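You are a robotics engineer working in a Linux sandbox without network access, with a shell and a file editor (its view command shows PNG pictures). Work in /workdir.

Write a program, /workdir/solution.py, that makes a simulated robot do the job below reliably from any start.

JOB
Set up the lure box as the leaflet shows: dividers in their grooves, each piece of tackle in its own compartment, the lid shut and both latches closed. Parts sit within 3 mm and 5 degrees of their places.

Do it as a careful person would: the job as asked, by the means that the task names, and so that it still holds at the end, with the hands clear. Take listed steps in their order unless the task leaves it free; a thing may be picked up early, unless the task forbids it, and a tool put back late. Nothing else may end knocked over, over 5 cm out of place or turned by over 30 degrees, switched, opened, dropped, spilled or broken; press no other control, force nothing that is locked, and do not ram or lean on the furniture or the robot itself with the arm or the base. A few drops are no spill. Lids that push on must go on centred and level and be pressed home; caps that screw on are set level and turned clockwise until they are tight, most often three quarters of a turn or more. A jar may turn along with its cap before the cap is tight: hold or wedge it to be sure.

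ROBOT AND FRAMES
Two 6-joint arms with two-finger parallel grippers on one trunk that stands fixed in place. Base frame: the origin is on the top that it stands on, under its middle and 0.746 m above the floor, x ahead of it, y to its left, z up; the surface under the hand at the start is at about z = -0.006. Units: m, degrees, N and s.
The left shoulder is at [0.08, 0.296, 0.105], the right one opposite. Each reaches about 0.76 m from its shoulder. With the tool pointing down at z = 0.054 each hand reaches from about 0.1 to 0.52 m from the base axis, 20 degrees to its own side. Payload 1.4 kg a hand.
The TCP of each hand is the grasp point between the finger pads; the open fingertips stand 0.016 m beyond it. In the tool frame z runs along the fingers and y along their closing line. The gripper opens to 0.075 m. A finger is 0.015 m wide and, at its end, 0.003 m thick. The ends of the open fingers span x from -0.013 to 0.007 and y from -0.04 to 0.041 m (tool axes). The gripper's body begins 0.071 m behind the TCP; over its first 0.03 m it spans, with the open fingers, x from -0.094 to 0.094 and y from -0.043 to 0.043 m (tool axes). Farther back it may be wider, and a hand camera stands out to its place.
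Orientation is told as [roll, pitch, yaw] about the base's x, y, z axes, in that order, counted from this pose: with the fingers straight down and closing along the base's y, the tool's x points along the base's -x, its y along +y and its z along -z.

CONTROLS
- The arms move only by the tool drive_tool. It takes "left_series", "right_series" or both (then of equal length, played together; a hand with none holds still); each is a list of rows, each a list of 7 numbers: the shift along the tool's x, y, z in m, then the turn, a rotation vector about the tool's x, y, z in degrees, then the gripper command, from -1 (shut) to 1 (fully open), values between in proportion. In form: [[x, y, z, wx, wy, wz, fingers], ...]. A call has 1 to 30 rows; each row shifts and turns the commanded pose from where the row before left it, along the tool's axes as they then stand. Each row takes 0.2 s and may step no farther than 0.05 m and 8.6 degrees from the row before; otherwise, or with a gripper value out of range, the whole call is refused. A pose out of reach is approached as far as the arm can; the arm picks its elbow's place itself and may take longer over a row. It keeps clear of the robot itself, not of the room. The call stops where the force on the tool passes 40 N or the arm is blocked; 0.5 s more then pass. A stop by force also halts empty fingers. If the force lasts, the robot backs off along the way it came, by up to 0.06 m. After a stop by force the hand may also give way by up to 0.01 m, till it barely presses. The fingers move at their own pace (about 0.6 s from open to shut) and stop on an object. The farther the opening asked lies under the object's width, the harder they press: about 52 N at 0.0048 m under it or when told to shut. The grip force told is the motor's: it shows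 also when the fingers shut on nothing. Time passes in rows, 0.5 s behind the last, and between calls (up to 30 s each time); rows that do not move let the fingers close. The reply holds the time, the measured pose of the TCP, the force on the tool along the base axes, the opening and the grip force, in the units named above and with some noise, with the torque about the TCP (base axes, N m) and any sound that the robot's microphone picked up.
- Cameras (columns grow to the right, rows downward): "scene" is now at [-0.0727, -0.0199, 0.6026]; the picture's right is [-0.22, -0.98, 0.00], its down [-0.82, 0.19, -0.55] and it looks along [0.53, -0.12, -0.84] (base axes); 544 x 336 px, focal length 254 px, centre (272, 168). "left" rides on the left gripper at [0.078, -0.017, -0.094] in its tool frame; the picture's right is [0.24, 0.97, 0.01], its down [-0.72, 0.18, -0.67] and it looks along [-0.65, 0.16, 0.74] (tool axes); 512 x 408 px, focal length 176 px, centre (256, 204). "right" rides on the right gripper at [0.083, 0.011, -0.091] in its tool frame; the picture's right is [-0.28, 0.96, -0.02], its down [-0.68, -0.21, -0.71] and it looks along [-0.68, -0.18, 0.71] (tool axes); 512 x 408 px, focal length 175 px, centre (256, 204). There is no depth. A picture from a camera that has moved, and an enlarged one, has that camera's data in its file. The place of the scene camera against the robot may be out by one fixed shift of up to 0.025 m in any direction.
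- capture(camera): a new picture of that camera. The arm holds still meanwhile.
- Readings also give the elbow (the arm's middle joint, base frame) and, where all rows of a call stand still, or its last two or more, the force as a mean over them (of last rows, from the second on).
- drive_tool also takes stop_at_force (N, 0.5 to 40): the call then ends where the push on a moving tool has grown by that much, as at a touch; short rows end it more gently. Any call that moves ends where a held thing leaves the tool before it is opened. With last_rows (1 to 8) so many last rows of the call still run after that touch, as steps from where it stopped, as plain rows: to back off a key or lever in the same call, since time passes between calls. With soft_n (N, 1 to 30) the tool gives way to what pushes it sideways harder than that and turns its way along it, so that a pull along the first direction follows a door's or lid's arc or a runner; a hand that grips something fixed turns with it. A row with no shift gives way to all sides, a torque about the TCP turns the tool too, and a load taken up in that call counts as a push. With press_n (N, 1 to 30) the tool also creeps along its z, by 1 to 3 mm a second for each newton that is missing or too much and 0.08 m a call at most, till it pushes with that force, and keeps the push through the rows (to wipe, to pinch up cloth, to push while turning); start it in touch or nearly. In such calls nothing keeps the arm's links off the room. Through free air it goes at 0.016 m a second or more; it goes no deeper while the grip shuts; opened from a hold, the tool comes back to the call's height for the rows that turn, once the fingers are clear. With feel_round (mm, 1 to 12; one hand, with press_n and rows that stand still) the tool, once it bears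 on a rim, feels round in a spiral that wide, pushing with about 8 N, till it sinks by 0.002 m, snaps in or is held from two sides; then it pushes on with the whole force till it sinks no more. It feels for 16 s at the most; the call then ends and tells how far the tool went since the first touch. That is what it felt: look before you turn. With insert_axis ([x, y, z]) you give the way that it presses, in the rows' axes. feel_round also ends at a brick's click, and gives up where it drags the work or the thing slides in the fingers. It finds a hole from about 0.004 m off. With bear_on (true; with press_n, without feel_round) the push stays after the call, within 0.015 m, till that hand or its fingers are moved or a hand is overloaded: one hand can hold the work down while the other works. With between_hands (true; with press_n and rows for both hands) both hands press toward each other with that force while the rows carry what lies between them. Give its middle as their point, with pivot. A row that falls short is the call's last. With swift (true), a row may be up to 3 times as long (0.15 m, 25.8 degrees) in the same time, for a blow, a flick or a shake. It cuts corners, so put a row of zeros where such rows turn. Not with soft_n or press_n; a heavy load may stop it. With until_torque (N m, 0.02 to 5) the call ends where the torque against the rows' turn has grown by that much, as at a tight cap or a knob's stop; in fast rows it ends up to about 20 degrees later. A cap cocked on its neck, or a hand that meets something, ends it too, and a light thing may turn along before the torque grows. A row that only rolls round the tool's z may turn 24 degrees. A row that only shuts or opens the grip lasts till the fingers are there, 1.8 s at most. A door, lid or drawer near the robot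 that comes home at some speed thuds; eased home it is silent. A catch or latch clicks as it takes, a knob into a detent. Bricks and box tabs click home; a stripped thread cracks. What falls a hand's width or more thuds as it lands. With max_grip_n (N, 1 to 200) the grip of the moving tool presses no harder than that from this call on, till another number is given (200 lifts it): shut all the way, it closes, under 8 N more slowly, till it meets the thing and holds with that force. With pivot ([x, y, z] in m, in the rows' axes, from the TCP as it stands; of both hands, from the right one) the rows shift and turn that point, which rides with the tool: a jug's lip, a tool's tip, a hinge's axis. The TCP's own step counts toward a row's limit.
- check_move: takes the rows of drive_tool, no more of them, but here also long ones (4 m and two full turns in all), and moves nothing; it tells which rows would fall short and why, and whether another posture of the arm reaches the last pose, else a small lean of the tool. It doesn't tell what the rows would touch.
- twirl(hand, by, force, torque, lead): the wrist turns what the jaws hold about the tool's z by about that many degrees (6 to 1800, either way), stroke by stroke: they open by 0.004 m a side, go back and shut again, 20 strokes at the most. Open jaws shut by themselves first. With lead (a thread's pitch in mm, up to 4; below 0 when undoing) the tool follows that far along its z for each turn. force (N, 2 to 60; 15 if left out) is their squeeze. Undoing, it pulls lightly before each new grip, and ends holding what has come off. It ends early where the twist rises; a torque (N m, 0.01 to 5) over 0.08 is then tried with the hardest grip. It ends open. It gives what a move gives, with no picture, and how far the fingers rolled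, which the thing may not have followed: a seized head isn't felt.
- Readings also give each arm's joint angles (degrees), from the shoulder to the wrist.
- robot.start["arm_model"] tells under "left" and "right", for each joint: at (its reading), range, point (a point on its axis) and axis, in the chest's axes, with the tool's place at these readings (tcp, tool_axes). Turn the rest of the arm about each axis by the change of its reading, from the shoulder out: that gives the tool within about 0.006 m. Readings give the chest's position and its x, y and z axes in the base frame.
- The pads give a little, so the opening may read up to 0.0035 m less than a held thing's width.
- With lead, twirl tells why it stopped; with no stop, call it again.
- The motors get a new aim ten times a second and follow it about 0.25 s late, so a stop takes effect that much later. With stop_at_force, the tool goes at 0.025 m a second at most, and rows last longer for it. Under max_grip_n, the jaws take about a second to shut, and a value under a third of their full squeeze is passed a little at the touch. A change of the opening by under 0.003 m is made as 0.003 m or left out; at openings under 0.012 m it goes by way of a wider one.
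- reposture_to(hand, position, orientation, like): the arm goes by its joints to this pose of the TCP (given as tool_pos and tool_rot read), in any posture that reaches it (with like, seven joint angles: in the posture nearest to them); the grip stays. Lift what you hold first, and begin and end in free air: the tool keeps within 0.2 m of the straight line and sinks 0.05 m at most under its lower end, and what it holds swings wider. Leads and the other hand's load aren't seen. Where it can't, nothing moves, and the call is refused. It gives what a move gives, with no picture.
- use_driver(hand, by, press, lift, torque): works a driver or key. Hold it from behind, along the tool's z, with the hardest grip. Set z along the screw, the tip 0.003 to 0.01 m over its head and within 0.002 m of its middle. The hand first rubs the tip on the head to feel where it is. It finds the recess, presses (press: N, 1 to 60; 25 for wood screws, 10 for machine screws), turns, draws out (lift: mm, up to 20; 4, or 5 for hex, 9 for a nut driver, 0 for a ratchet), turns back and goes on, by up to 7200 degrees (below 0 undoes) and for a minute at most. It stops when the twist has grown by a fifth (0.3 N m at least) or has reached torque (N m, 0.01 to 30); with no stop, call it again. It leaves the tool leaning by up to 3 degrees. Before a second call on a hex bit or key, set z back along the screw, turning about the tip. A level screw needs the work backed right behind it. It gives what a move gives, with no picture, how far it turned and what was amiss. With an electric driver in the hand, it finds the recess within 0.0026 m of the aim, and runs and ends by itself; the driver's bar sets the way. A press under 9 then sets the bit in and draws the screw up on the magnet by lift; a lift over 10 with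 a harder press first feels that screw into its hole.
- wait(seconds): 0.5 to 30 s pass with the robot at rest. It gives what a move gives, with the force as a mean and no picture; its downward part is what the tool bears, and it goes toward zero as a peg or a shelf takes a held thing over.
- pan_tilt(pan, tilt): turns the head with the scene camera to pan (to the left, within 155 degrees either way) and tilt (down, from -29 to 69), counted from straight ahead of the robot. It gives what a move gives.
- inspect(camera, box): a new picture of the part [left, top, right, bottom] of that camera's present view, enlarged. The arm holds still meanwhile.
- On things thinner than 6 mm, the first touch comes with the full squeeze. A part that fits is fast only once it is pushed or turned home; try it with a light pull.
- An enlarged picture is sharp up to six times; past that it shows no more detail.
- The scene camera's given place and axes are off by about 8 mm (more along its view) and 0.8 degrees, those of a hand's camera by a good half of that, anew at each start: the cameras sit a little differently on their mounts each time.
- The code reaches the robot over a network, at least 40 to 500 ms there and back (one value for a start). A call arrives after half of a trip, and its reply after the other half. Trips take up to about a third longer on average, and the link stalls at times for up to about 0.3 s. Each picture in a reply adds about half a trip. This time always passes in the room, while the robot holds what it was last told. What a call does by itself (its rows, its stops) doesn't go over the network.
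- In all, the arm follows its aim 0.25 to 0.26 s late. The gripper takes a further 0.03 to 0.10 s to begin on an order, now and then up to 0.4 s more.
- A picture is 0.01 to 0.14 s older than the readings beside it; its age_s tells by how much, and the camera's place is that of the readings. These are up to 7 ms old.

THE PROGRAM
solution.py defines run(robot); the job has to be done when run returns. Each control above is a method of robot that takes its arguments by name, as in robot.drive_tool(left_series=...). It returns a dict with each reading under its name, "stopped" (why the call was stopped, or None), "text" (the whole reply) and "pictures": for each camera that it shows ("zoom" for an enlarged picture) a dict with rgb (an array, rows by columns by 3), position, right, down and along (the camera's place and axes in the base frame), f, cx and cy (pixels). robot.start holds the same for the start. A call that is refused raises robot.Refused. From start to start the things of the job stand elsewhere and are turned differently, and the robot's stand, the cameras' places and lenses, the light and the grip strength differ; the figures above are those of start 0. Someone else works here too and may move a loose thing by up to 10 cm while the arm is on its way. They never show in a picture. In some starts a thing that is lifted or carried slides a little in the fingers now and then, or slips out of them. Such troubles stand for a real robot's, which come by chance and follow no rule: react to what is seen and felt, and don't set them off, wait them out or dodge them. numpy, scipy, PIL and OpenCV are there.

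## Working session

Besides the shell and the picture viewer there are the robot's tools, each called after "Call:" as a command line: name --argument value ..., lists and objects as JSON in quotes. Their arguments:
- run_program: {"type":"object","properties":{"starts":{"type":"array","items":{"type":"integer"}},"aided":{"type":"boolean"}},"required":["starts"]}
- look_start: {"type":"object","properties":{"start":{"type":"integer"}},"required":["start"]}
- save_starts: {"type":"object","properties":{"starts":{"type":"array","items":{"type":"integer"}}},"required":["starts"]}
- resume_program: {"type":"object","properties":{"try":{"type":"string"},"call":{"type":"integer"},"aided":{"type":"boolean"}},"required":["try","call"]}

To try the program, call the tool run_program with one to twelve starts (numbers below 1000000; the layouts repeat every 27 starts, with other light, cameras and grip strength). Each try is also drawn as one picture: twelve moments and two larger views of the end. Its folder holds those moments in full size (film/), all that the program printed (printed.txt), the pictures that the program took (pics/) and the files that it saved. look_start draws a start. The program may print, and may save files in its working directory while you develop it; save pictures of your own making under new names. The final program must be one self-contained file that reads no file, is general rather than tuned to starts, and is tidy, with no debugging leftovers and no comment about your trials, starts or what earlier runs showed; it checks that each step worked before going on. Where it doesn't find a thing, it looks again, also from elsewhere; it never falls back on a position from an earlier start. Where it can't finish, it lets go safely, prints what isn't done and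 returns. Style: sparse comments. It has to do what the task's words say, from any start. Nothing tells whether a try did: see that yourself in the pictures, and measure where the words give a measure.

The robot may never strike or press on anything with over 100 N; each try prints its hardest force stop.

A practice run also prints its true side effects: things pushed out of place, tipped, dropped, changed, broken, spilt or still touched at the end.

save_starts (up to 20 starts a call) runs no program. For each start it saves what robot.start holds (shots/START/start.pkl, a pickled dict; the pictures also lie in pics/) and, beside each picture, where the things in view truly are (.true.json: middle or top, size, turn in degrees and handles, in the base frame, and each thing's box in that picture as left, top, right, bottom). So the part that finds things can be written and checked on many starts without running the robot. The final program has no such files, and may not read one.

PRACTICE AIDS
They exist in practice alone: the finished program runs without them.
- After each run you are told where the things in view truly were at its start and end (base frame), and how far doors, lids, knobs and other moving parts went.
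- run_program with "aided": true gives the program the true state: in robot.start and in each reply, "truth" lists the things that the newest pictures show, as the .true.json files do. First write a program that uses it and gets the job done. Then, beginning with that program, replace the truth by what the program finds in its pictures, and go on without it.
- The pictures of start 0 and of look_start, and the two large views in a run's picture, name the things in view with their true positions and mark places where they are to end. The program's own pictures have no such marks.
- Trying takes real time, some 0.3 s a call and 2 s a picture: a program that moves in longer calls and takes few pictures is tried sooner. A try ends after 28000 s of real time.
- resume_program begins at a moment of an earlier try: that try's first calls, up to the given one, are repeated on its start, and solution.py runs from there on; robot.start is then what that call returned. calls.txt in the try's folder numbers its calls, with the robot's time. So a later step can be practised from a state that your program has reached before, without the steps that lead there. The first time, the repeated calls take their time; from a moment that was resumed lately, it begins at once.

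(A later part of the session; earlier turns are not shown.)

```bash
cd /workdir/dev; sed -n 520,700p p8_job.py; cat p9_run.py; cat p7_plan.py
```

```text
    def fit_divider(self, groove):
        scene, d = self.scene, self.fitted.get(groove)
        if d is None or d.slot is not None:
            if scene.rack is None and not self.locate(['rack']):
                raise Trouble('the dividers are not to be seen')
            place = pose([*groove, FLOOR])
            lasts = holds(scene, Divider(0), scene.B @ place, True)
            d = max(scene.racked, key=lambda d: top(pairs(d, holds(scene, d, scene.where(d), False), lasts)))
            self.fitted[groove], d.place = d, place
        return self.stow(d)

    def stow(self, thing):
        """Brings a thing one step nearer to its place. Returns whether it is there."""
        scene = self.scene
        self.begun.add(thing)
        if thing.done:
            return True
        if self.held is not thing and scene.where(thing) is None and not self.recover(thing):
            raise Trouble('the %s is not to be seen' % thing.name)
        firsts, lasts = self.ends(thing)
        legs, stop = pairs(thing, firsts, lasts), None
        merit = top(legs)
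        log('plan', thing.name, top(firsts), top(lasts), merit)
        if merit < 5 and thing in scene.tackle and firsts and lasts:
            staged = stopover(scene, thing, firsts, lasts, scene.free_spots(self.look_over()))
            log('stopover', staged[0], staged[1] and staged[2][:3, 3])
            if staged[0] > merit + 2:
                merit, legs, stop = staged
        if merit < (2 if thing.slot is None else 6) and not self.held and self.make_room(thing, firsts, lasts, merit):
            return False
        if not legs:
            raise Trouble('the %s is out of reach' % thing.name)
        self.move_on(thing, legs, stop)
        return thing.done

    def make_room(self, thing, firsts, lasts, merit):
        """Slides the rack or the box so that the thing and its place come within reach."""
        scene = self.scene
        if thing.slot is not None:
            bodies = ['rack', 'box'] if top(firsts) < top([hold for hold in lasts if hold.arm.side == 'right']) else ['box', 'rack']

            def ease(there):
                lasts = holds(there, thing, there.B @ thing.place, True)
                return np.mean([max(-2, top(lasts and pairs(d, holds(there, d, there.where(d), False, styles_of(lasts, 20)), lasts)))
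                                for d in {scene.racked[0], scene.racked[-1]}])
        else:
            bodies, boxed, bare = ['box', 'rack'], thing.seat is not None, scene.supposing('rack', None)
            asides = [(shifted(scene.B, way), 1) for way in ring(0.06, 0, 8)] + [(shifted(scene.B, [9, 9, 0]), 3)]
            styles = list(itertools.product(self.rig.able, TILTS[:3], [0]) if boxed else dict.fromkeys(
                style for T, count in asides for style in styles_of(holds(bare.supposing('box', T), thing, scene.where(thing), False), count)))

            def ease(there):
                found = {hold.arm: hold.merit for hold in reversed(styles and holds(there, thing, there.where(thing), boxed, styles))}
                return max([min(first, top(holds(there, thing, there.B @ thing.place, True, [(arm, tilt, 0) for tilt in TILTS[:3]])))
                            for arm, first in found.items()], default=-np.inf)

        def worth(there, least=max(merit, ease(scene) - 2, 0) + 3):
            gained = ease(there)
            return gained if gained > least else -np.inf

        return any(self.slide(body, poses_around(scene.pose_of(body), 0.15, 0.025, range(-45, 46, 15)), worth, thing) for body in bodies)

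    def put_back(self, body):
        """Slides the box or the rack back to about where it stood; the box so that its latches can be reached."""
        scene, worth = self.scene, latch_room if body == 'box' else lambda there: 10
        home = self.homes.get(body, scene.pose_of(body))

        def near(T, shift, turn):
            return norm(gap(T, home)[:2]) < shift and abs(gap(T, home)[5]) < rad(turn)

        back = near(scene.pose_of(body), 0.04, 23)
        if back and worth(scene) > 2:
            return True
        goals = [(cost, T) for cost, T in poses_around(home, 0.028, 0.014, (-16, 0, 16)) if near(T, 0.032, 20)]
        if self.slide(body, goals, worth):
            return False
        if not back:
            raise Trouble('the way back is not free')
        return True

    def check_seats(self, things):
        """Looks at these things in the box once more, and mends what has shifted."""
        wide = self.look_into_box()
        for thing in things:
            thing.done = self.sight_seat(thing, wide, 0.0022) > thing.fair and thing.done
        for thing in things:
            self.persist(self.stow, thing)
        return True

    def shut_lid(self):
        scene = self.scene
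        arm, poses = self.begin(lid_stroke, lid_styles(), CAGE, ['lid', *LATCHES])
        arm.glide(*poses[1:], step=0.008, rest=5)
        view = self.rig.wide(arm.side)
        self.known.loosen_box(0.004, 1.5)
        self.sight_lid(view)
        if scene.lid or not self.sight_box(view):
            self.find_box()
        return scene.lid == 0

    def close_latch(self, x, presses):
        scene = self.scene
        if scene.latches[x] > 14:
            arm, poses = self.begin(latch_stroke, latch_styles(x), 0, ['lid', x])
            arm.glide(poses[1], step=0.006)
            arm.settle(poses[1], 0.001, 2)
            arm.glide(*poses[2:], step=0.004)
        else:
            arm, poses = self.begin(pinch_stroke, pinch_styles(x), PINCH, ['lid', x])
            self.pinch(arm, *poses, next(presses))
        wide = self.rig.wide(arm.side)
        if not self.sight_box(wide):
            wide = self.find_box()
        near = self.rig.close_up(wide, [[*apply(scene.B, [x, -0.098, 0.035]), 0.04]])
        return scene.sight_latch(x, near) and scene.latches[x] < 4

    def pinch(self, arm, above, on_lid, press):
        """Bears on the lid with one finger, so that the box stays put, and snaps the latch home with the other."""
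        out = gap(on_lid, above)[:3]
        arm.glide(shifted(on_lid, 0.17 * out), step=0.005)
        arm.settle(shifted(on_lid, 0.11 * out), 0.001, 2)
        stopped = arm.press(on_lid, bearing(self.scene.B, on_lid), -press * UP)
        log('press', press, local(on_lid, arm.T), self.rig.reply[arm.side + '_wrist_force'])
        self.rig.sounds.clear()
        for opening in [] if stopped else np.arange(PINCH - 0.008, 0.02, -0.004):
            arm.set_fingers(opening, 45)
            log('pinch', arm.width, self.rig.reply[arm.side + '_grip_force'], self.rig.reply[arm.side + '_wrist_force'])
            if any('click' in sound for sound in self.rig.sounds):
                break
        here = arm.T
        arm.press(here, UP, np.zeros(3))
        arm.glide(shifted(here, out - 0.003 * self.scene.B[:3, 1]), step=0.005)

    def persist(self, step, *arguments, tries=12):
        """Repeats a step till it reports success."""
        for _ in range(tries):
            try:
                if step(*arguments):
                    return
                trouble = Trouble('it did not come right in %d tries' % tries)
            except Trouble as error:
                log('TROUBLE', error)
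                trouble = error
        raise trouble

    def can_do_without(self, step):
        """Whether the job goes on after this step has failed, as nothing is missing from the box for it."""
        return step in (self.stow, self.check_seats, self.put_back) and all(
            t.seat is not None and norm(gap(t.seat, t.place)[:3]) < 0.02 for t in self.begun)

    def withdraw(self):
        """Returns what is still held to where it was taken from, and moves the hands clear."""
        if self.held:
            self.set_down(self.held, self.hold, self.origin)
        self.park()
        return True

    def steps(self):
        yield 'raise the arms', self.raise_arms
        yield 'find the box and the parts', self.survey
        for k, groove in enumerate(GROOVES, 1):
            yield 'fit divider %d' % k, self.fit_divider, groove
        yield 'check the dividers', self.check_seats, self.scene.dividers
        for thing in self.scene.tackle:
            yield 'stow the ' + thing.name, self.stow, thing
        yield 'put the box back', self.put_back, 'box'
        yield 'put the divider block back', self.put_back, 'rack'
        yield 'check the tackle', self.check_seats, self.scene.tackle
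        yield 'shut the lid', self.shut_lid
        for side, x in zip(('left', 'right'), LATCHES):
            yield 'close the %s latch' % side, self.close_latch, x, itertools.chain((18, 25), itertools.repeat(31))


def run(robot):
    job = Job(robot)

    def attempt(name, *step):
        log('==', name)
        try:
            job.persist(*step)
        except (Trouble, robot.Refused) as trouble:
            log('FAILED', name, trouble)
            print('Could not %s: %s.' % (name, trouble))
            return False
        return True

    JOB.append(job)  #D
    steps = job.steps()
    for name, *step in steps:
        if not attempt(name, *step) and not job.can_do_without(step[0]):
            print('Not done: %s.' % '; '.join([name] + [later[0] for later in steps]))
            break
    attempt('move the hands clear', job.withdraw)


# ---------------------------------------------------------------- choosing grasps

PAD = np.array([-0.001, 0.0, TIP - 0.005])
TILTS = (0, -8, -15, -22, -30, -36, -42, -43.5, -45, -48, -51, 10, 20, 30, 40)
Hold = namedtuple('Hold', 'merit arm tilt lean yaw out')


def leeway(way):
    """The degrees by which these joint settings stay off the joints' limits and off the stretched elbow."""
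    return np.minimum(np.array(way) - Q_LOW - [0, 0, 19, 0, 0, 0], Q_HIGH - way).min()


def grasp(thing, T, hold):
    """The tool's pose for a hold on the thing at T. The flattest holds, for the farthest reach, stay short of its middle."""
    R = rz(hold.yaw) @ rx(hold.lean) @ DOWN @ ry(hold.tilt)
    low = ((FINGER[:, :3] - PAD) @ (R[2] * [1, 0, 1]) - FINGER[:, 3]).min() - abs(R[2, 1]) * (thing.width + thing.slack) / 2
    short = ramp(hold.tilt, -42, -45) * (0.003 + 0.2 * thing.width) * unit(R[:, 2] * [1, 1, 0])
    return T @ pose(max(thing.grip, 0.0025 - low) * UP - R @ PAD - short, R)


def offset_in(tool, G):
    """How far a thing sits off its hold when the fingers close at tool instead of G; they centre it on their line."""
    miss = inv(tool) @ G
    return pose(miss[:3, 3] * [1, 0, 1], rot(rotvec(miss[:3, :3]) * [0, 1, 0]))


def rated(thing, T, hold, space, boxed):
    """The hold with its merit (about the clearance in mm) and its way out, or None where it is impossible."""
    G, best = grasp(thing, T, hold), None
    q = hold.arm.solve(G, 2)
    room, own = (-1, -1) if q is None else space.gaps(q)
    if T[2, 2] < 0.96:
        room = min(room, 3 * ((moved(G, space.hand) @ [0, 0, 1, -1]).min() - apply(T, thing.grip * UP)[2] + thing.grip - 0.002))
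    if min(room, own) < -0.001:
        return None
    ways = [0.05 * UP] if boxed else [0.035 * UP] + [0.03 * unit(UP - 2 * G[:3, 2]) + 0.005 * UP] * (not isinstance(thing, Divider))
    for out in ways:
        above = hold.arm.solve(shifted(G, out), 2)
        if above is not None:
            least, own_least = np.minimum((room, own), space.gaps(above))
            limit = min(leeway([q, above]), 10)
            merit = (1000 * min(3 * least + 0.004 if boxed else least, 0.012, own_least / 2, 0.0015 * limit) +
                     0.2 * limit - 0.03 * abs(hold.tilt) - 0.15 * abs(hold.lean) - 2 * ramp(hold.tilt, -42, -45) - ramp(q[2], 48, 28))
            if min(least, own_least) > -0.001 and (best is None or merit > best.merit + 0.5):
                best = hold._replace(merit=merit, out=out)
    return best


def grip_space(scene, thing, arm, boxed):
    return scene.space(arm, min(OPEN, thing.width + (0.006 if boxed else thing.slack)), skip=[thing], dip=0.02, planning=True)


def much_alike(a, b):
    return a.arm is b.arm and abs(a.tilt - b.tilt) < 10 and abs(wrap(a.yaw - b.yaw)) < 20


def holds(scene, thing, T, boxed, styles=None):
    """All holds on the thing at T, best first; those that have failed count less. A style is (arm, tilt, lean)."""
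    styles = styles or list(itertools.product(scene.rig.able, TILTS, thing.leans))
    spaces = {arm: grip_space(scene, thing, arm, boxed) for arm in {style[0] for style in styles}}
    found = [rated(thing, T, Hold(0, *style, yaw, None), spaces[style[0]], boxed) for style in styles for yaw in thing.yaws]
    found = [hold._replace(merit=hold.merit - 1.5 * sum(much_alike(hold, other) for other in thing.failed)) for hold in found if hold]
    return sorted(found, key=lambda hold: -hold.merit)


def styles_of(found, count):
    """The best few styles of each arm among these holds."""
    styles = list(dict.fromkeys(hold[1:4] for hold in found))
    return [s for k, s in enumerate(styles) if sum(better[0] is s[0] for better in styles[:k]) < count]


def top(found):
    return found[0][0] if found else -np.inf


def pairs(thing, firsts, lasts):
    """(merit, first, last) for the holds at two places that are one and the same in the hand, best first."""
    def kind(hold):
        return hold[1:4 if thing.alike else 5]

    best = {kind(hold): hold for hold in reversed(lasts)}
    found = [(a, best[kind(a)]) for a in firsts if kind(a) in best]
    return sorted([(min(a.merit, b.merit) + 0.1 * (a.merit + b.merit) - 3 * (not a.arm.calibrated), a, b) for a, b in found],
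                  key=lambda leg: -leg[0])


def stopover(scene, thing, firsts, lasts, spots):
    """A place on the table where the thing can be taken anew: (merit, the legs that lead there, its pose)."""
    styles, (P, room), best = [styles_of(firsts, 4), styles_of(lasts, 3)], spots, (-np.inf, [], None)
    if not (firsts and lasts):
        return best
    start = firsts[0].arm.T if scene.where(thing) is None else scene.where(thing)
    cost = 0.08 * (norm(P - start[:3, 3], axis=1) + norm(P - scene.B[:3, 3], axis=1)) - np.minimum(room, 0.11)
    for hold in (max(found, key=lambda hold: hold.merit + 3 * hold.arm.calibrated) for found in (firsts, lasts)):
        cost += 4 * (norm(P[:, :2] - ARM_BASE[hold.arm.side][:2], axis=1) - 0.33 + 0.003 * hold.tilt) ** 2
    for k in range(min(len(P), 70)):
        p = P[np.argmin(cost)]
        cost += 0.1 * np.exp(-(norm(P - p, axis=1) / 0.025) ** 2)
        for yaw in [0] if thing.alike else range(0, 360, 30):
            S = pose(p, rz(yaw))
            there = pairs(thing, firsts, holds(scene, thing, S, False, styles[0]))
            onward = there and pairs(thing, holds(scene, thing, S, False, styles[1]), lasts)
            if onward:
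                merits = top(there), top(onward)
                best = max(best, (0.9 * min(merits) + 0.1 * max(merits), there, S), key=lambda found: found[0])
        if best[0] > min(top(firsts), top(lasts)) - 0.2 * k:
            break
    return best


# ---------------------------------------------------------------- sliding the box or the rack

Slide = namedtuple('Slide', 'merit goal handle hold in_the_way')


def poses_around(T, reach, step, turns):
    """Poses near T, each with the length of the way there."""
    steps = np.arange(-reach, reach + 1e-6, step)
    return [(np.hypot(x, y) + 0.002 * abs(a), nudged(T, [x, y, 0, 0, 0, rad(a)])) for x in steps for y in steps for a in turns]


def best_slide(scene, body, goals, worth, view, movable):
    """The best slide of a body to one of the goals (cost, pose); worth(scene) rates the outcome, up to 10.

    Only the movable tackle may be in its way.
    """
    start, outline = scene.pose_of(body), OUTLINES[body]
    loose = [t for t in scene.dividers + scene.tackle if t.T is not None]
    solids = Solids([t.solid(t.T) for t in loose] + scene.supposing(body, pose(9 * UP)).blocks(loose) + FRAME)
    view, options = scene.mask(view, [(T, half + 0.01, r) for T, half, r in scene.blocks()]), []
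    needed = np.minimum(solids.distances(apply(start, outline[:, :3])).min(1) - 0.002, 0.016)
    for cost, goal in goals:
        swept = np.vstack([apply(T, outline[:, :3]) for T in between(start, goal, 7)[1:]])
        hit = solids.distances(swept).min(1) < needed
        in_the_way = list(itertools.compress(loose, hit))
        if not hit[len(loose):].any() and all(t in movable for t in in_the_way):
            strange = (gather([view], 'pale', swept[swept[:, 2] < scene.z + 0.03], 1.0) < 0.3).mean()
            options.append((cost + 0.15 * len(in_the_way) + 2 * strange, goal, in_the_way))
    best = Slide(-12, None, None, None, None)
    for cost, goal, in_the_way in sorted(options, key=lambda option: option[0]):
        if 10 - 30 * cost <= best.merit:
            break
        merit = min(worth(scene.supposing(body, goal)), 10) - 30 * cost
        for k, handle in enumerate(HANDLES[body]):
            if merit - 0.1 * k <= best.merit:
                break
            found = None
            for there in (scene.supposing(body, T) for T in between(start, goal, 3)):
                here = holds(there, handle, there.where(handle), body == 'box', found and styles_of(found, 20))
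                found = here if found is None else [first._replace(merit=m) for m, first, _ in pairs(handle, found, here)]
                if not found:
                    break
            if merit - 0.1 * k + min(top(found) - 7, 0) > best.merit:
                best = Slide(merit - 0.1 * k + min(top(found) - 7, 0), goal, handle, found[0], in_the_way)
    return best if best.hold else None


# ---------------------------------------------------------------- strokes for the lid and the latches

CAGE, CAGE_DEPTH, PINCH = 0.06, 0.02, 0.045
Stroke = namedtuple('Stroke', 'merit arm style')


def fingertips(B, point, lean, yaw, tilt):
    """The tool's pose with the fingertips' middle at a point of the box."""
    R = rx(lean) @ ry(tilt) @ rz(yaw) @ DOWN
    return B @ pose(point - TIP * R[:, 2], R)


def lid_stroke(B, x, first_lean, last_lean, yaw, tilt, end=0):
    """Comes down over the lid's edge with open fingers, and takes it along to the angle end."""
    poses = []
    for angle in np.arange(LID_OPEN + 4, end, -5):
        lean = np.interp(angle, [20, LID_OPEN], [last_lean, first_lean])
        aside = (CAGE / 2 - 0.002) * np.clip((90 - angle) / 20, -1, 1)
        tips = apply(lid_frame(pose(), angle), [x, -LID, 0.002]) + rx(lean) @ [0, aside, -CAGE_DEPTH]
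        poses.append(fingertips(B, tips + max(0, BOX[2] + 0.004 + np.sin(rad(lean)) * CAGE / 2 - tips[2]) * UP, lean, yaw, tilt))
    away = [shifted(poses[-1], B[:3, :3] @ d) for d in ([0, -0.022, 0.002], [0, -0.025, 0.025])]
    return [shifted(poses[0], 0.04 * B[:3, :3] @ rx(first_lean) @ UP)] + poses + away * (end == 0)


def lid_styles():
    lid, hand = Solids([lid_block(pose(), 90), tab_block(pose(), 90)]), np.vstack([PALM, HEEL, *STALK.values()]) * [1, 0, 1, 1]
    for x, yaw, tilt in itertools.product((-0.118, 0.118, -0.082, 0.082, -0.046, 0.046), (0, 180), range(-60, 61, 10)):
        if lid.clearance(moved(fingertips(pose(), apply(lid_frame(pose(), 90), [x, CAGE_DEPTH - LID, 0]), 0, yaw, tilt), hand)) > 0.006:
            for first, last in itertools.product((-20, -35, -5, 10), (35, 20, 5, -10)):
                yield 0.08 * abs(tilt) + 0.08 * abs(first + 20) + 0.25 * (35 - last), (x, first, last, yaw, tilt)


def latch_stroke(B, x, lean, yaw, tilt):
    """Swings a latch up against the lid with the back of the shut fingers."""
    poses, thickness = [], 0.002 + 0.004 * abs(np.sin(rad(yaw)))
    for angle in np.linspace(LATCH_OPEN, 7, 10):
        lip = apply(latch_frame(pose(), x, angle), [0, -0.009, 0.0295])
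        poses.append(fingertips(B, lip - rx(lean) @ [0, thickness, np.interp(angle, [7, 50], [0.01, 0.015])], lean, yaw, tilt))
    out = -B[:3, 1]
    return ([shifted(poses[0], 0.014 * out + 0.04 * B[:3, :3] @ rx(lean) @ UP), shifted(poses[0], 0.011 * out)] + poses +
            [shifted(poses[-1], 0.008 * out), shifted(poses[-1], 0.01 * out + 0.035 * UP)])


def pinch_stroke(B, x, lean, yaw, tilt):
    """Sets one finger on the lid and the other before the latch."""
    T = fingertips(B, np.array([x, -0.063, LID_TOP]) - rx(lean) @ [0, PINCH / 2, 0], lean, yaw, tilt)
    return [shifted(T, 0.035 * B[:3, :3] @ rx(lean) @ UP), T]


def bearing(B, T):
    """The fingertip that is on the lid in a pinch."""
    return np.array([0, np.sign(T[:3, 1] @ B[:3, 1]) * PINCH / 2, TIP])


def latch_styles(x, leans=(25, 15, 5, -5), yaws=range(0, -181, -30)):
    for lean, yaw, tilt in itertools.product(leans, yaws, range(-40, 41, 10)):
        yield 0.15 * abs(tilt) + 0.4 * abs(lean - leans[0]) + 2 * abs(np.sin(rad(yaw))), (x, lean, yaw, tilt)


def pinch_styles(x):
    return latch_styles(x, (21, 16, 11, 6, 2), (0, 180))


def strokes(scene, stroke, styles, width, skip):
    """The ways to make a stroke, best first. A style is (cost, the stroke's arguments)."""
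    found, styles = [], sorted(styles)
    for arm in scene.rig.able:
        space = scene.space(arm, width, skip=skip, dip=0.02, planning=True)
        for cost, style in styles:
            merit = 22 - cost - 6 * (not arm.calibrated)
            if len(found) > 5 and merit < found[5].merit:
                break
            poses = stroke(scene.B, *style)
            poses = poses[:-1:1 + len(poses) // 10] + poses[-1:]
            way = list(itertools.takewhile(lambda q: q is not None, (arm.solve(T, 3) for T in poses)))
            if len(way) == len(poses):
                room, own = np.min([space.gaps(q) for q in way], axis=0)
                if stroke is pinch_stroke:
                    own = min(own, 2 * guard_gap(arm.side, way[-1] - arm.errors + arm.give(way[-1], bearing(scene.B, poses[-1]), -31 * UP)))
                if min(room, own) > 0:
                    merit += 1000 * min(room, own / 2, 0.002 * leeway(way), 0.02) + 0.1 * min(leeway(way), 20) - 22
                    found = sorted(found + [Stroke(merit, arm, style)], key=lambda s: -s.merit)
    return found


def latch_room(scene):
    """How well the arms get at the latches."""
    return min(top(strokes(scene, stroke, styles(x), width, ['lid', x]))
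               for x in LATCHES for stroke, styles, width in ((latch_stroke, latch_styles, 0), (pinch_stroke, pinch_styles, PINCH)))
```

```bash
cd /workdir/dev; cat p6_scene.py
```

```text
# ---------------------------------------------------------------- the things of the job

GROOVES = [(k * PITCH, -ROW) for k in (-2, -1, 0, 1)] + [(k * PITCH, ROW) for k in (-1, 1)]
SLOT_SHAPE = Shape(corners(block(pose([0, 0, RACK[2]]), [-0.0022, -RACK[1], -0.0001], [0.0022, RACK[1], 0])))
RACK_PARTS = [(Shape(corners(block(pose(), RACK * [-1, -1, 0], RACK)), 'wood'), pose())] + [(SLOT_SHAPE, pose([x, 0, 0])) for x in SLOTS]


def lid_frame(B, angle):
    return B @ pose([0, 0.087, BOX[2]], rx(-angle))


def lid_block(B, angle):
    return block(lid_frame(B, angle), [-BOX[0], -LID, -0.001], [BOX[0], 0, 0.005])


def tab_block(B, angle):
    return block(lid_frame(B, angle), [-0.03, -0.184, -0.001], [0.03, 0, 0.005])


def latch_frame(B, x, angle):
    return B @ pose([x, -0.088, 0.022], rx(angle))


def disc(radius, bottom, top, tint=None, n=40, at=pose()):
    return Shape(apply(at, np.vstack([ring(radius, bottom, n), ring(radius, top, n)])), tint)


class Part:
    """A thing to grip. It is at T on the table, at seat in the box or at slot in the rack; place is the seat it is to have.

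    It is gripped at the height grip with the force squeeze; where it is alike, it may be let go in any of its yaws.
    An outline counts as its own from the quality fair on, and beyond doubt from good on.
    """

    T, seat, slot, place, done = None, None, None, None, False
    squeeze, slack, leans, alike, fair, good, failed = 15, 0.014, (0,), True, 0.25, 0.35, ()


class Divider(Part):
    name, width, slack, grip, squeeze, yaws = 'divider', 0.003, 0.02, 0.028, 200, (90, 270)
    points = np.vstack([lattice([-0.0015, 0.0015], [-0.0395, 0.0395], [0.004, 0.035]),
                        lattice([-0.0006, 0.0006], [-0.0375, 0.0375], [0, 0.039])])
    shapes, racked_shape = [Shape(points, 'light')], Shape(points)
    balls = np.c_[lattice([0], np.linspace(-0.036, 0.036, 7), [0.003, 0.02, 0.036]), np.full(21, 0.003)]

    def __init__(self, x):
        self.slot, self.measured = pose([x, 0, SLOT_FLOOR]), False

    def solid(self, T):
        return block(T, DIVIDER * [-1, -1, 0], DIVIDER)


class Round(Part):
    yaws, turns, anchor = range(0, 360, 15), 1, (0, 0)

    def __init__(self, name, colour, x, radius, level):
        self.name, self.mark, self.level, self.place = name, colour, level, pose([x, -ROW, FLOOR])
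        self.balls = np.vstack([np.c_[ring(self.width / 2 - 0.008, z, 8), np.full(8, 0.008)] for z in (0.008, self.height - 0.008)])
        self.score = round_score(colour, radius, level)

    def solid(self, T):
        return drum(T, self.width / 2, 0, self.height)


class Bobber(Round):
    width, height, grip, leans = 0.031, 0.034, 0.015, (0, -20, 20)

    def __init__(self, colour, x):
        super().__init__(colour + ' bobber', colour, x, 0.015, 0.015)
        rings = [ring(0.0157 * np.cos(a), self.grip + 0.0157 * np.sin(a), 32) for a in rad(np.arange(-64, 90, 12))]
        self.shapes = [Shape(np.vstack(rings[4:]), colour), Shape(np.vstack(rings)), disc(0.003, 0.0339, 0.034, n=10)]

    def rolled(self, view, centre, screens):
        """Its turn away from upright, by where its coloured cap and its button show."""
        N, eye = unit(np.random.default_rng(0).normal(size=(1500, 3))), view.T[:3, 3]
        cap, button = ((gather([view], self.mark, P[None], 0.4)[0] - 0.4) * ~behind(P, eye, screens)
                       for P in (centre + 0.015 * N, centre + 0.0185 * N))
        facing = N @ unit(eye - centre)
        axis = N[np.argmax((N @ N.T > -0.3) @ (cap * np.maximum(facing - 0.1, 0)) + 18 * button * (abs(facing) < 0.45) + 3 * N[:, 2])]
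        return rot(np.arccos(axis[2]) * unit(np.cross(UP, axis)))


class Tub(Round):
    width, height, grip = 0.032, 0.028, 0.021

    def __init__(self, name, colour, x):
        super().__init__(name + ' tub', colour, x, 0.016, 0.025)
        self.shapes = [disc(0.016, 0.0205, 0.0277, colour)]


class Spool(Round):
    width, height, grip = 0.056, 0.018, 0.011

    def __init__(self, x):
        super().__init__('leader spool', 'pink', x, 0.0215, 0.018)
        self.shapes = [disc(0.0215, 0.0179, 0.018, 'pink'), disc(0.028, 0.016, 0.018)]


class Bait(Part):
    width, height, grip, level, yaws, turns, alike, leans = 0.019, 0.018, 0.009, 0.01, (0, 180), 16, False, (0, -15, 15)
    fair, good = 0.17, 0.27
    profile = np.array([[-31.3, -29.5, -25, -19.5, -14.4, -5, 5, 15, 25, 31, 34],
                        [1.5, 3.8, 6.2, 7.9, 8.9, 9.7, 9.2, 7.8, 5.4, 3.3, 1.5]]).T / 1000
    points = np.vstack([np.c_[np.full(20, x), ring(wide, 0, 20)[:, :2] * [1, 0.94] + [0, 0.009]] for x, wide in profile])
    lip = Shape(corners(block(pose([-0.0265, -0.0055, 0.009], rz(220)), [0, -0.0006, -0.0055], [0.0125, 0.0006, 0.0055])))
    eye = [disc(radius, 0, 0.0001, tint, n, pose([-0.0225, 0.0028, 0.0152], rx(-22) @ ry(-15)))
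           for radius, tint, n in ((0.0015, 'dark', 16), (0.0029, None, 12))]
    eyelets = [disc(0.002, 0.009, 0.0091, None, 10, pose([x, y, 0])) for x, y in ((-0.0335, 0), (0.0358, 0), (-0.0035, -0.0113))]
    balls = beads([-0.028, 0, 0.009, 0.009], [0.026, 0, 0.009, 0.009], 5)

    def __init__(self, colour, x):
        self.name, self.place, self.score = colour + ' crankbait', pose([x + 0.0022, ROW + 0.0005, FLOOR]), bait_score(colour)
        if colour == 'white':
            self.mark, self.anchor, body = 'red', (-0.024, 0), [Shape(self.points), Shape(self.points[:100], 'warm')]
        else:
            self.mark, self.anchor, body = colour, (0, 0), [Shape(self.points, 'cool' if colour == 'blue' else 'warm')]
        self.shapes = body + [self.lip] + self.eye + self.eyelets

    def solid(self, T):
        return block(T, [-0.037, -0.013, 0], [0.035, 0.01, self.height], 0.008)


class Handle(Part):
    """A place where the box or the rack is gripped to slide it."""

    yaws, squeeze, alike = (0, 180), 200, False

    def __init__(self, name, width, grip, seat=None, slot=None):
        self.name, self.width, self.grip, self.seat, self.slot = name, width, grip, seat, slot


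def fence(*points):
    """Balls along the lines through these points."""
    return np.vstack([beads([*a, 0.003], [*b, 0.003], int(norm(np.subtract(a, b)) / 0.015) + 2) for a, b in zip(points, points[1:])])


HANDLES = {'rack': [Handle('rack', 2 * RACK[1], 0.01, slot=pose([x, 0, 0])) for x in (0, -0.034, 0.034, -0.068, 0.068, -0.09, 0.09)],
           'box': [Handle('box', WALL, 0.041, seat=pose([x, y, 0], rz(a)))
                   for x, y, a in [(x, 0, 0) for x in (-0.022, 0.022, -0.066, 0.066, -0.11, 0.11)] +
                   [(x, y, 90) for x in (-0.1335, 0.1335) for y in (-0.03, 0.03)]]}
OUTLINES = {'rack': fence(*[(0.1 * i, 0.045 * j, 0.01) for i, j in ((1, 1), (1, -1), (-1, -1), (-1, 1), (1, 1))]),
            'box': np.vstack([fence((0, -0.085, 0.02), (0.057, -0.115, 0.02), (0.093, -0.115, 0.02), (0.133, -0.085, 0.02),
                                    (0.133, 0.087, 0.02), (0, 0.087, 0.02)) * [side, 1, 1, 1] for side in (1, -1)] +
                             [fence((0.133, 0.09, 0.045), (0.133, 0.2, 0.177), (-0.133, 0.2, 0.177), (-0.133, 0.09, 0.045))])}


def tackle_list():
    """The tackle in the leaflet's order."""
    return [Bobber('red', -0.1105), Tub('split shot', 'blue', -0.066), Bobber('yellow', -0.022), Tub('swivel', 'purple', 0.022),
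            Spool(0.0885), Bait('orange', -2 * PITCH), Bait('blue', 0), Bait('white', 2 * PITCH)]


class Scene:
    """Where everything is."""
    avoided = []  #D

    def __init__(self, rig):
        self.rig, self.tackle, self.dividers = rig, tackle_list(), [Divider(x) for x in SLOTS]
        self.lid, self.latches, self.rack, self.furniture = LID_OPEN, {x: LATCH_OPEN for x in LATCHES}, None, []
        self.supposed_box, self.avoided = None, []

    @property
    def B(self):
        return self.rig.known.box() if self.supposed_box is None else self.supposed_box

    @property
    def z(self):
        return self.B[2, 3]

    @property
    def bands(self):
        return box_bands if self.lid else shut_box_bands

    @property
    def racked(self):
        return [d for d in self.dividers if d.slot is not None]

    def where(self, thing):
        if thing.slot is not None:
            return None if self.rack is None else self.rack @ thing.slot
        return thing.T if thing.seat is None else self.B @ thing.seat

    def pose_of(self, body):
        return self.B if body == 'box' else self.rack

    def supposing(self, body, T):
        """The scene as it would be with the 'box' or the 'rack' at T."""
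        scene = copy.copy(self)
        scene.supposed_box, scene.rack = (T, self.rack) if body == 'box' else (self.supposed_box, T)
        return scene

    def blocks(self, skip=()):
        B, (x, y, z) = self.B, BOX
        out = self.furniture + [block(B, [-x, c - WALL / 2, 0], [x, c + WALL / 2, z]) for c in (WALL / 2 - y, 0, y - WALL / 2)]
        out += [block(B, [c - WALL / 2, -y, 0], [c + WALL / 2, y, z]) for c in (WALL / 2 - x, x - WALL / 2)]
        if 'ribs' not in skip:
            out += [block(B, [k * PITCH - 0.0036, a, 0], [k * PITCH + 0.0036, b, 0.043]) for k in range(-2, 3)
                    for a, b in ((-y, -0.079), (-0.0045, 0.0045), (0.079, y))]
        if 'lid' not in skip:
            out += [lid_block(B, self.lid), tab_block(B, self.lid)]
        out += [block(latch_frame(B, c, angle), [-0.018, -0.008, -0.003], [0.018, 0.007, 0.031])
                for c, angle in self.latches.items() if c not in skip]
        if self.rack is not None and 'rack' not in skip:
            out.append(block(self.rack, RACK * [-1, -1, 0], RACK))
        return out + [t.solid(self.where(t)) for t in self.dividers + self.tackle if t not in skip and self.where(t) is not None]

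    def space(self, arm, width, load=None, skip=(), dip=0.0, planning=False):
        """The arm's free space. For planning, the other arm counts as parked."""
        others = [around(part) for part in arm.other.parts(arm.other.parked if planning else None)]
        return Space(arm, self.blocks(skip) + others, self.z, width, load, dip)

    def open_to(self, P, margin=0.0, also=()):
        return Solids(self.furniture + FRAME + list(also)).distances(P).min(0) > margin

    def in_box(self, T):
        return (np.abs(inv(self.B) @ T)[:2, 3] < BOX[:2]).all()

    def mask(self, view, also=()):
        """The view with the box, the furniture and these solids hidden."""
        latches = [block(latch_frame(self.B, x, a), [-0.02, -0.009, -0.004], [0.02, 0.008, 0.033]) for x, a in self.latches.items()]
        view.veil = lid_block(self.B, self.lid)
        return view.without(self.furniture + latches + [block(self.B, BOX * [-1, -1, 0], BOX)] + list(also))

    def screens(self, views, T, skip):
        """The solids that may stand between the cameras and a thing at T."""
        blocks = self.blocks(['lid', 'ribs', *skip])
        sight = np.vstack([np.linspace(T[:3, 3], view.T[:3, 3], 20) for view in views])
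        return list(itertools.compress(blocks, Solids(blocks).distances(sight).min(1) < 0.06))

    def find_box(self, views, centre, reach):
        """The box's rough pose. A short search also allows for the tackle in it and for a shut lid."""
        look, least = ('green', 0.75) if reach > 0.3 else ('dusky', 0.5)
        starts = seeds(views, look, self.z + 0.025, lambda P: norm(P - centre, axis=1) < reach, 150)
        T, score = spot(views, box_score(look), starts, self.z, 16, 0.13, spread=0.02)
        log('rough box', score)
        return T if score > least else None

    def find_furniture(self, views):
        def near(P):
            return norm(P - self.B[:3, 3], axis=1) < 0.75

        self.furniture = []
        wall, score = spot(views, wall_score, seeds(views, 'olive', self.z, near, 200), self.z, 24, 0.5, spread=0.03)
        if score > 0.1 and (apply(inv(wall), [self.B[:3, 3], *ARM_BASE.values()])[:, 1] < -0.05).all():
            self.furniture.append(block(wall, [-2, 0, 0], [2, 1, 2]))
        starts = seeds(views, 'busy', self.z + 0.044, lambda P: near(P) & self.open_to(P), 900)
        leaflet, score = spot(views, leaflet_score, starts, self.z, 18, 0.2, (-0.106, 0.026), 0.015)
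        if score > 0.55:
            wide, high = LEAFLET_SIZE
            self.furniture += [block(leaflet @ LEAFLET, [-wide - 0.005, -0.003, 0], [wide + 0.005, 0.01, high + 0.005]),
                               block(leaflet, [-wide, 0.09, 0], [wide, 0.2, 0.15])]
        return score > 0.55

    def find_rack(self, views, centre, reach):
        """Looks for the block with the dividers. Returns whether it was found."""
        views = [self.mask(view) for view in views]
        starts = seeds(views, 'slats', self.z + 0.03, lambda P: norm(P - centre, axis=1) < reach, 600)
        T, _ = spot(views, rack_score, starts, self.z, 12, 0.1, spread=0.015)
        if T is None:
            return False
        starts = apply(T, lattice(np.linspace(-0.03, 0.03, 21), [-0.01, 0, 0.01], [0]))
        T, _ = spot(views, slots_score, starts, self.z, 60, 0.08, spread=0.003)
        if self.rack is not None and T[:3, 0] @ self.rack[:3, 0] < 0:
            T = T @ pose(R=rz(180))
        return self.sight_rack(views, T) and self.sight_rack(views, self.rack)

    def wood_overlap(self, view, T):
        """How well the wood in the view agrees with the block at T."""
        body, near = (view.paint(np.zeros_like(view.hidden), corners(block(T, size * [-1, -1, 0], size))) for size in (RACK, RACK * [1.7, 1, 1]))
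        seen, wood = (near > 0) & (view.hidden == 0), layer(view, 'wood')
        bare = body > view.without([d.solid(T @ d.slot) for d in self.racked]).hidden
        return (bare * wood)[seen].sum() / (np.maximum(bare, wood)[seen].sum() + 1)

    def sight_rack(self, views, guess=None):
        """Measures the block, and how the dividers stand in its slots. It is easily taken to be a slot or two off."""
        fits, start = [], self.rack if guess is None else guess
        for x in np.r_[-0.004, 0.004, np.linspace(-0.068, 0.068, 17)]:
            T = start @ pose([x, 0, 0])
            T, quality = match(views, RACK_PARTS, T, [0.004, 0.006, 0, 0, 0, 0.03], [d.solid(T @ d.slot) for d in self.racked])
            if not any(self.in_box(pose(p)) for p in corners(block(T, 0.005 - RACK, RACK - 0.005))):
                anew = guess is not None or abs((inv(start) @ T)[0, 3]) > 0.016
                fits.append((quality + 0.5 * self.wood_overlap(views[0], T) - 0.05 * anew, quality, T, anew))
        _, quality, T, anew = max(fits, key=lambda fit: fit[0], default=(0, 0, start, False))
        log('rack', T[:3, 3], yaw_of(T), quality, anew, 2 * (_ - quality + 0.05 * anew))
        if quality < 0.27 + 0.03 * anew:
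            return False
        self.rack = T
        if anew:
            for d, seen in zip(self.racked, sorted((Divider(x) for x in SLOTS), key=lambda d: -self.sight_slot(d, views))):
                d.slot, d.measured = seen.slot, seen.measured
        else:
            for d in self.racked:
                self.sight_slot(d, views)
        return True

    def sight_slot(self, d, views):
        before, pivot = self.where(d), 0.006 * UP
        slant = max(abs(unit(apply(inv(before), view.T[:3, 3]))[0]) for view in views)
        if d.measured and not 0.15 < slant < 0.6:
            return 1.0
        screens = self.screens(views, before, [other for other in self.racked if abs(other.slot[0, 3] - d.slot[0, 3]) < 0.01])
        starts = itertools.product([0] if d.measured else [0, -0.016, 0.016], [-4, 4])
        T, quality = best_fit(match(views, [(d.racked_shape, pose())], before @ pose(pivot + [0, y, 0], ry(lean)) @ pose(-pivot),
                                    [0.0005, 0.006, 0.0005, 0, 0.05, 0.006], screens, pivot) for y, lean in starts)
        if quality > d.fair:
            d.slot, d.measured = d.slot @ pose([0, (inv(before) @ T)[1, 3], 0]), slant > 0.15
        return quality

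    def find_tackle(self, thing, views, centre, reach, least=0.0):
        """Looks for one piece of tackle on the table. Returns whether it was found."""
        others = [t.solid(t.T) for t in self.tackle if t is not thing and t.T is not None]
        views = [self.mask(view, others) for view in views]
        starts = seeds(views, thing.mark, self.z + thing.level, lambda P: norm(P - centre, axis=1) < reach)
        T, score = spot(views, thing.score, starts, self.z, thing.turns, 0.03, thing.anchor, 0.004)
        if score < 0.55:
            return False
        T, quality = self.fit_lying(thing, views, T)
        log('found', thing.name, T[:3, 3], yaw_of(T), score, quality)
        if quality < max(least, thing.fair):
            return False
        thing.T = T
        return True

    def find_in_box(self, thing, view):
        """The likeliest pose of a piece of tackle in the box."""
        others = [t.solid(self.where(t)) for t in self.tackle if t is not thing and t.seat is not None]
        starts = seeds([view.without(others)], thing.mark, self.z + FLOOR + thing.level,
                       lambda P: (np.abs(apply(inv(self.B), P)) < BOX - 0.008).all(1), 12)
        guesses = [pose(p, self.B[:3, :3] @ rz(yaw)) @ pose(-np.r_[thing.anchor, 0])
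                   for p in starts for yaw in range(0, 360, 360 if thing.alike else 30)]
        return best_fit(self.fit_lying(thing, [view], T) for T in [self.B @ thing.place] + guesses)[0]

    def fit_lying(self, thing, views, T):
        """Fits a piece of tackle that lies near T, either way round. From near by, a bobber may be seen to have rolled."""
        middle, sigma = thing.grip * UP, [0.003, 0.0035, 0.0002, 0, 0, 0.1 * (not thing.alike)]
        T = pose([*apply(T, middle)[:2], self.z + FLOOR * self.in_box(T)], rz(yaw_of(T if T[2, 2] > 0.9999 else self.B)))
        fits = [self.outline(thing, views, T @ pose(R=rz(turn)), sigma) for turn in (0, 180)[:2 - thing.alike]]
        if isinstance(thing, Bobber) and fits[0][1] < 0.4 and norm(gap(T, views[0].T)[:3]) < 0.36:
            screens = self.screens(views, T, [thing])
            centre = apply(match(views, [(thing.shapes[1], pose())], T, sigma, screens)[0], middle)
            T = pose(centre, thing.rolled(views[0], centre, screens)) @ pose(-middle)
            T, quality = self.outline(thing, views, T, [0.001] * 3 + [0.05, 0.05, 0])
            fits += [(T, quality - 0.1)] * bool(T[2, 2] < 0.92)
        return best_fit(fits)

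    def fit_held(self, thing, views, T, pads):
        """Fits a thing that is held near T. It may have slid or turned between the pads."""
        spin, turn = pose(), np.array([0, 0, 0, 0, 0.05, 0])
        if isinstance(thing, Divider):
            sigma, turn = [0.0006, 0.004, 0.002, 0.03, 0.012, 0.01], np.roll(turn, -1)
        elif isinstance(thing, Bait):
            sigma = [0.002, 0.002, 0.0015, 0, 0.05, 0.05]
        else:
            sigma, spin = [0.0025, 0.0015, 0.0018, 0, 0, 0], pose(R=rz(yaw_of(inv(T) @ pads)))

        def fit(slip, doubt, odds):
            S, quality = self.outline(thing, views, pads @ slip @ inv(pads) @ T @ spin, doubt)
            return quality - odds - 18 * norm(apply(S, thing.grip * UP) - apply(T, thing.grip * UP)), S @ inv(spin), quality

        plain, others = fit(pose(), sigma, 0), []
        if plain[2] < 0.4:
            others += [fit(pose(p), sigma, 0.02) for p in lattice(np.linspace(-0.012, 0.012, 5), [0], [-0.007, 0, 0.007])]
            others += [fit(pose(R=ry(a)), sigma + turn, 0.05 + abs(a) / 1000) for a in (-36, -24, -12, 12, 24, 36)]
        return max([plain] + [other for other in others if other[2] > 0.22 + thing.good / 2], key=lambda found: found[0])[1:]

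    def fit_depth(self, thing, view, T, quality):
        """At a flat angle, a thing's size tells its distance better than the table's height does."""
        ray = unit(apply(T, thing.grip * UP) - view.T[:3, 3])
        fits = [self.outline(thing, [view], shifted(T, s * ray), [0.003, 0.003, 0.002, 0, 0, 0])
                for s in np.linspace(-0.024, 0.024, 7) if ray[2] > -0.63 and thing.alike]
        return best_fit([(T, quality + 0.05)] + fits)[0]

    def outline(self, thing, views, T, sigma):
        return match(views, [(shape, pose()) for shape in thing.shapes], T, sigma, self.screens(views, T, [thing]), thing.grip * UP)

    def refresh(self, view, but=None):
        """Notes the tackle that has been moved, as far as this view tells."""
        for thing in self.tackle:
            if thing is not but and thing.T is not None:
                score = thing.score(lambda name, points, unseen=0.0: gather([view], name, apply(thing.T, points)[None], unseen))
                before = thing.T
                if score[0] < 0.4 and self.find_tackle(thing, [view], before[:3, 3], 0.13) and norm(gap(before, thing.T)[:3]) < 0.015:
                    thing.T = before

    def free_spots(self, view, reserved=()):
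        """Bare places on the table, each with its distance to the nearest thing."""
        P = lattice(np.arange(0.1, 0.6, 0.02), np.arange(-0.7, 0.4, 0.02), [self.z])
        patch = np.vstack([ring(0.02, 0, 6), ring(0.04, 0), ring(0.055, 0, 24)])
        bare = gather([self.mask(view)], 'plain', P[:, None] + patch).min(1) > 0.3
        box = block(self.B, BOX * [-1, -1, 0], BOX + [0, 0.11, 0])
        room = Solids(self.blocks() + FRAME + self.avoided + [box, *reserved]).distances(P).min(0)
        return P[bare & (room > 0.05)], room[bare & (room > 0.05)]

    def sight_latch(self, x, view):
        """Measures a latch's angle by its orange outline."""
        orange, scores = (layer(view, 'orange') - 0.4) * (view.hidden == 0), []
        for angle in range(int(LATCH_OPEN) + 1):
            mask, T = np.zeros_like(view.hidden), latch_frame(self.B, x, angle)
            for lo, hi in (([-0.018, -0.0035, 0.002], [0.018, -0.0005, 0.03]), ([-0.018, -0.009, 0.0275], [0.018, 0.0065, 0.031])):
                view.paint(mask, corners(block(T, lo, hi)))
            scores.append(orange[mask > 0].sum() / (np.count_nonzero(mask) + 50))
        log('latch', x, np.argmax(scores), max(scores))
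        if max(scores) > 0.1:
            self.latches[x] = float(np.argmax(scores))
        return max(scores) > 0.1
```

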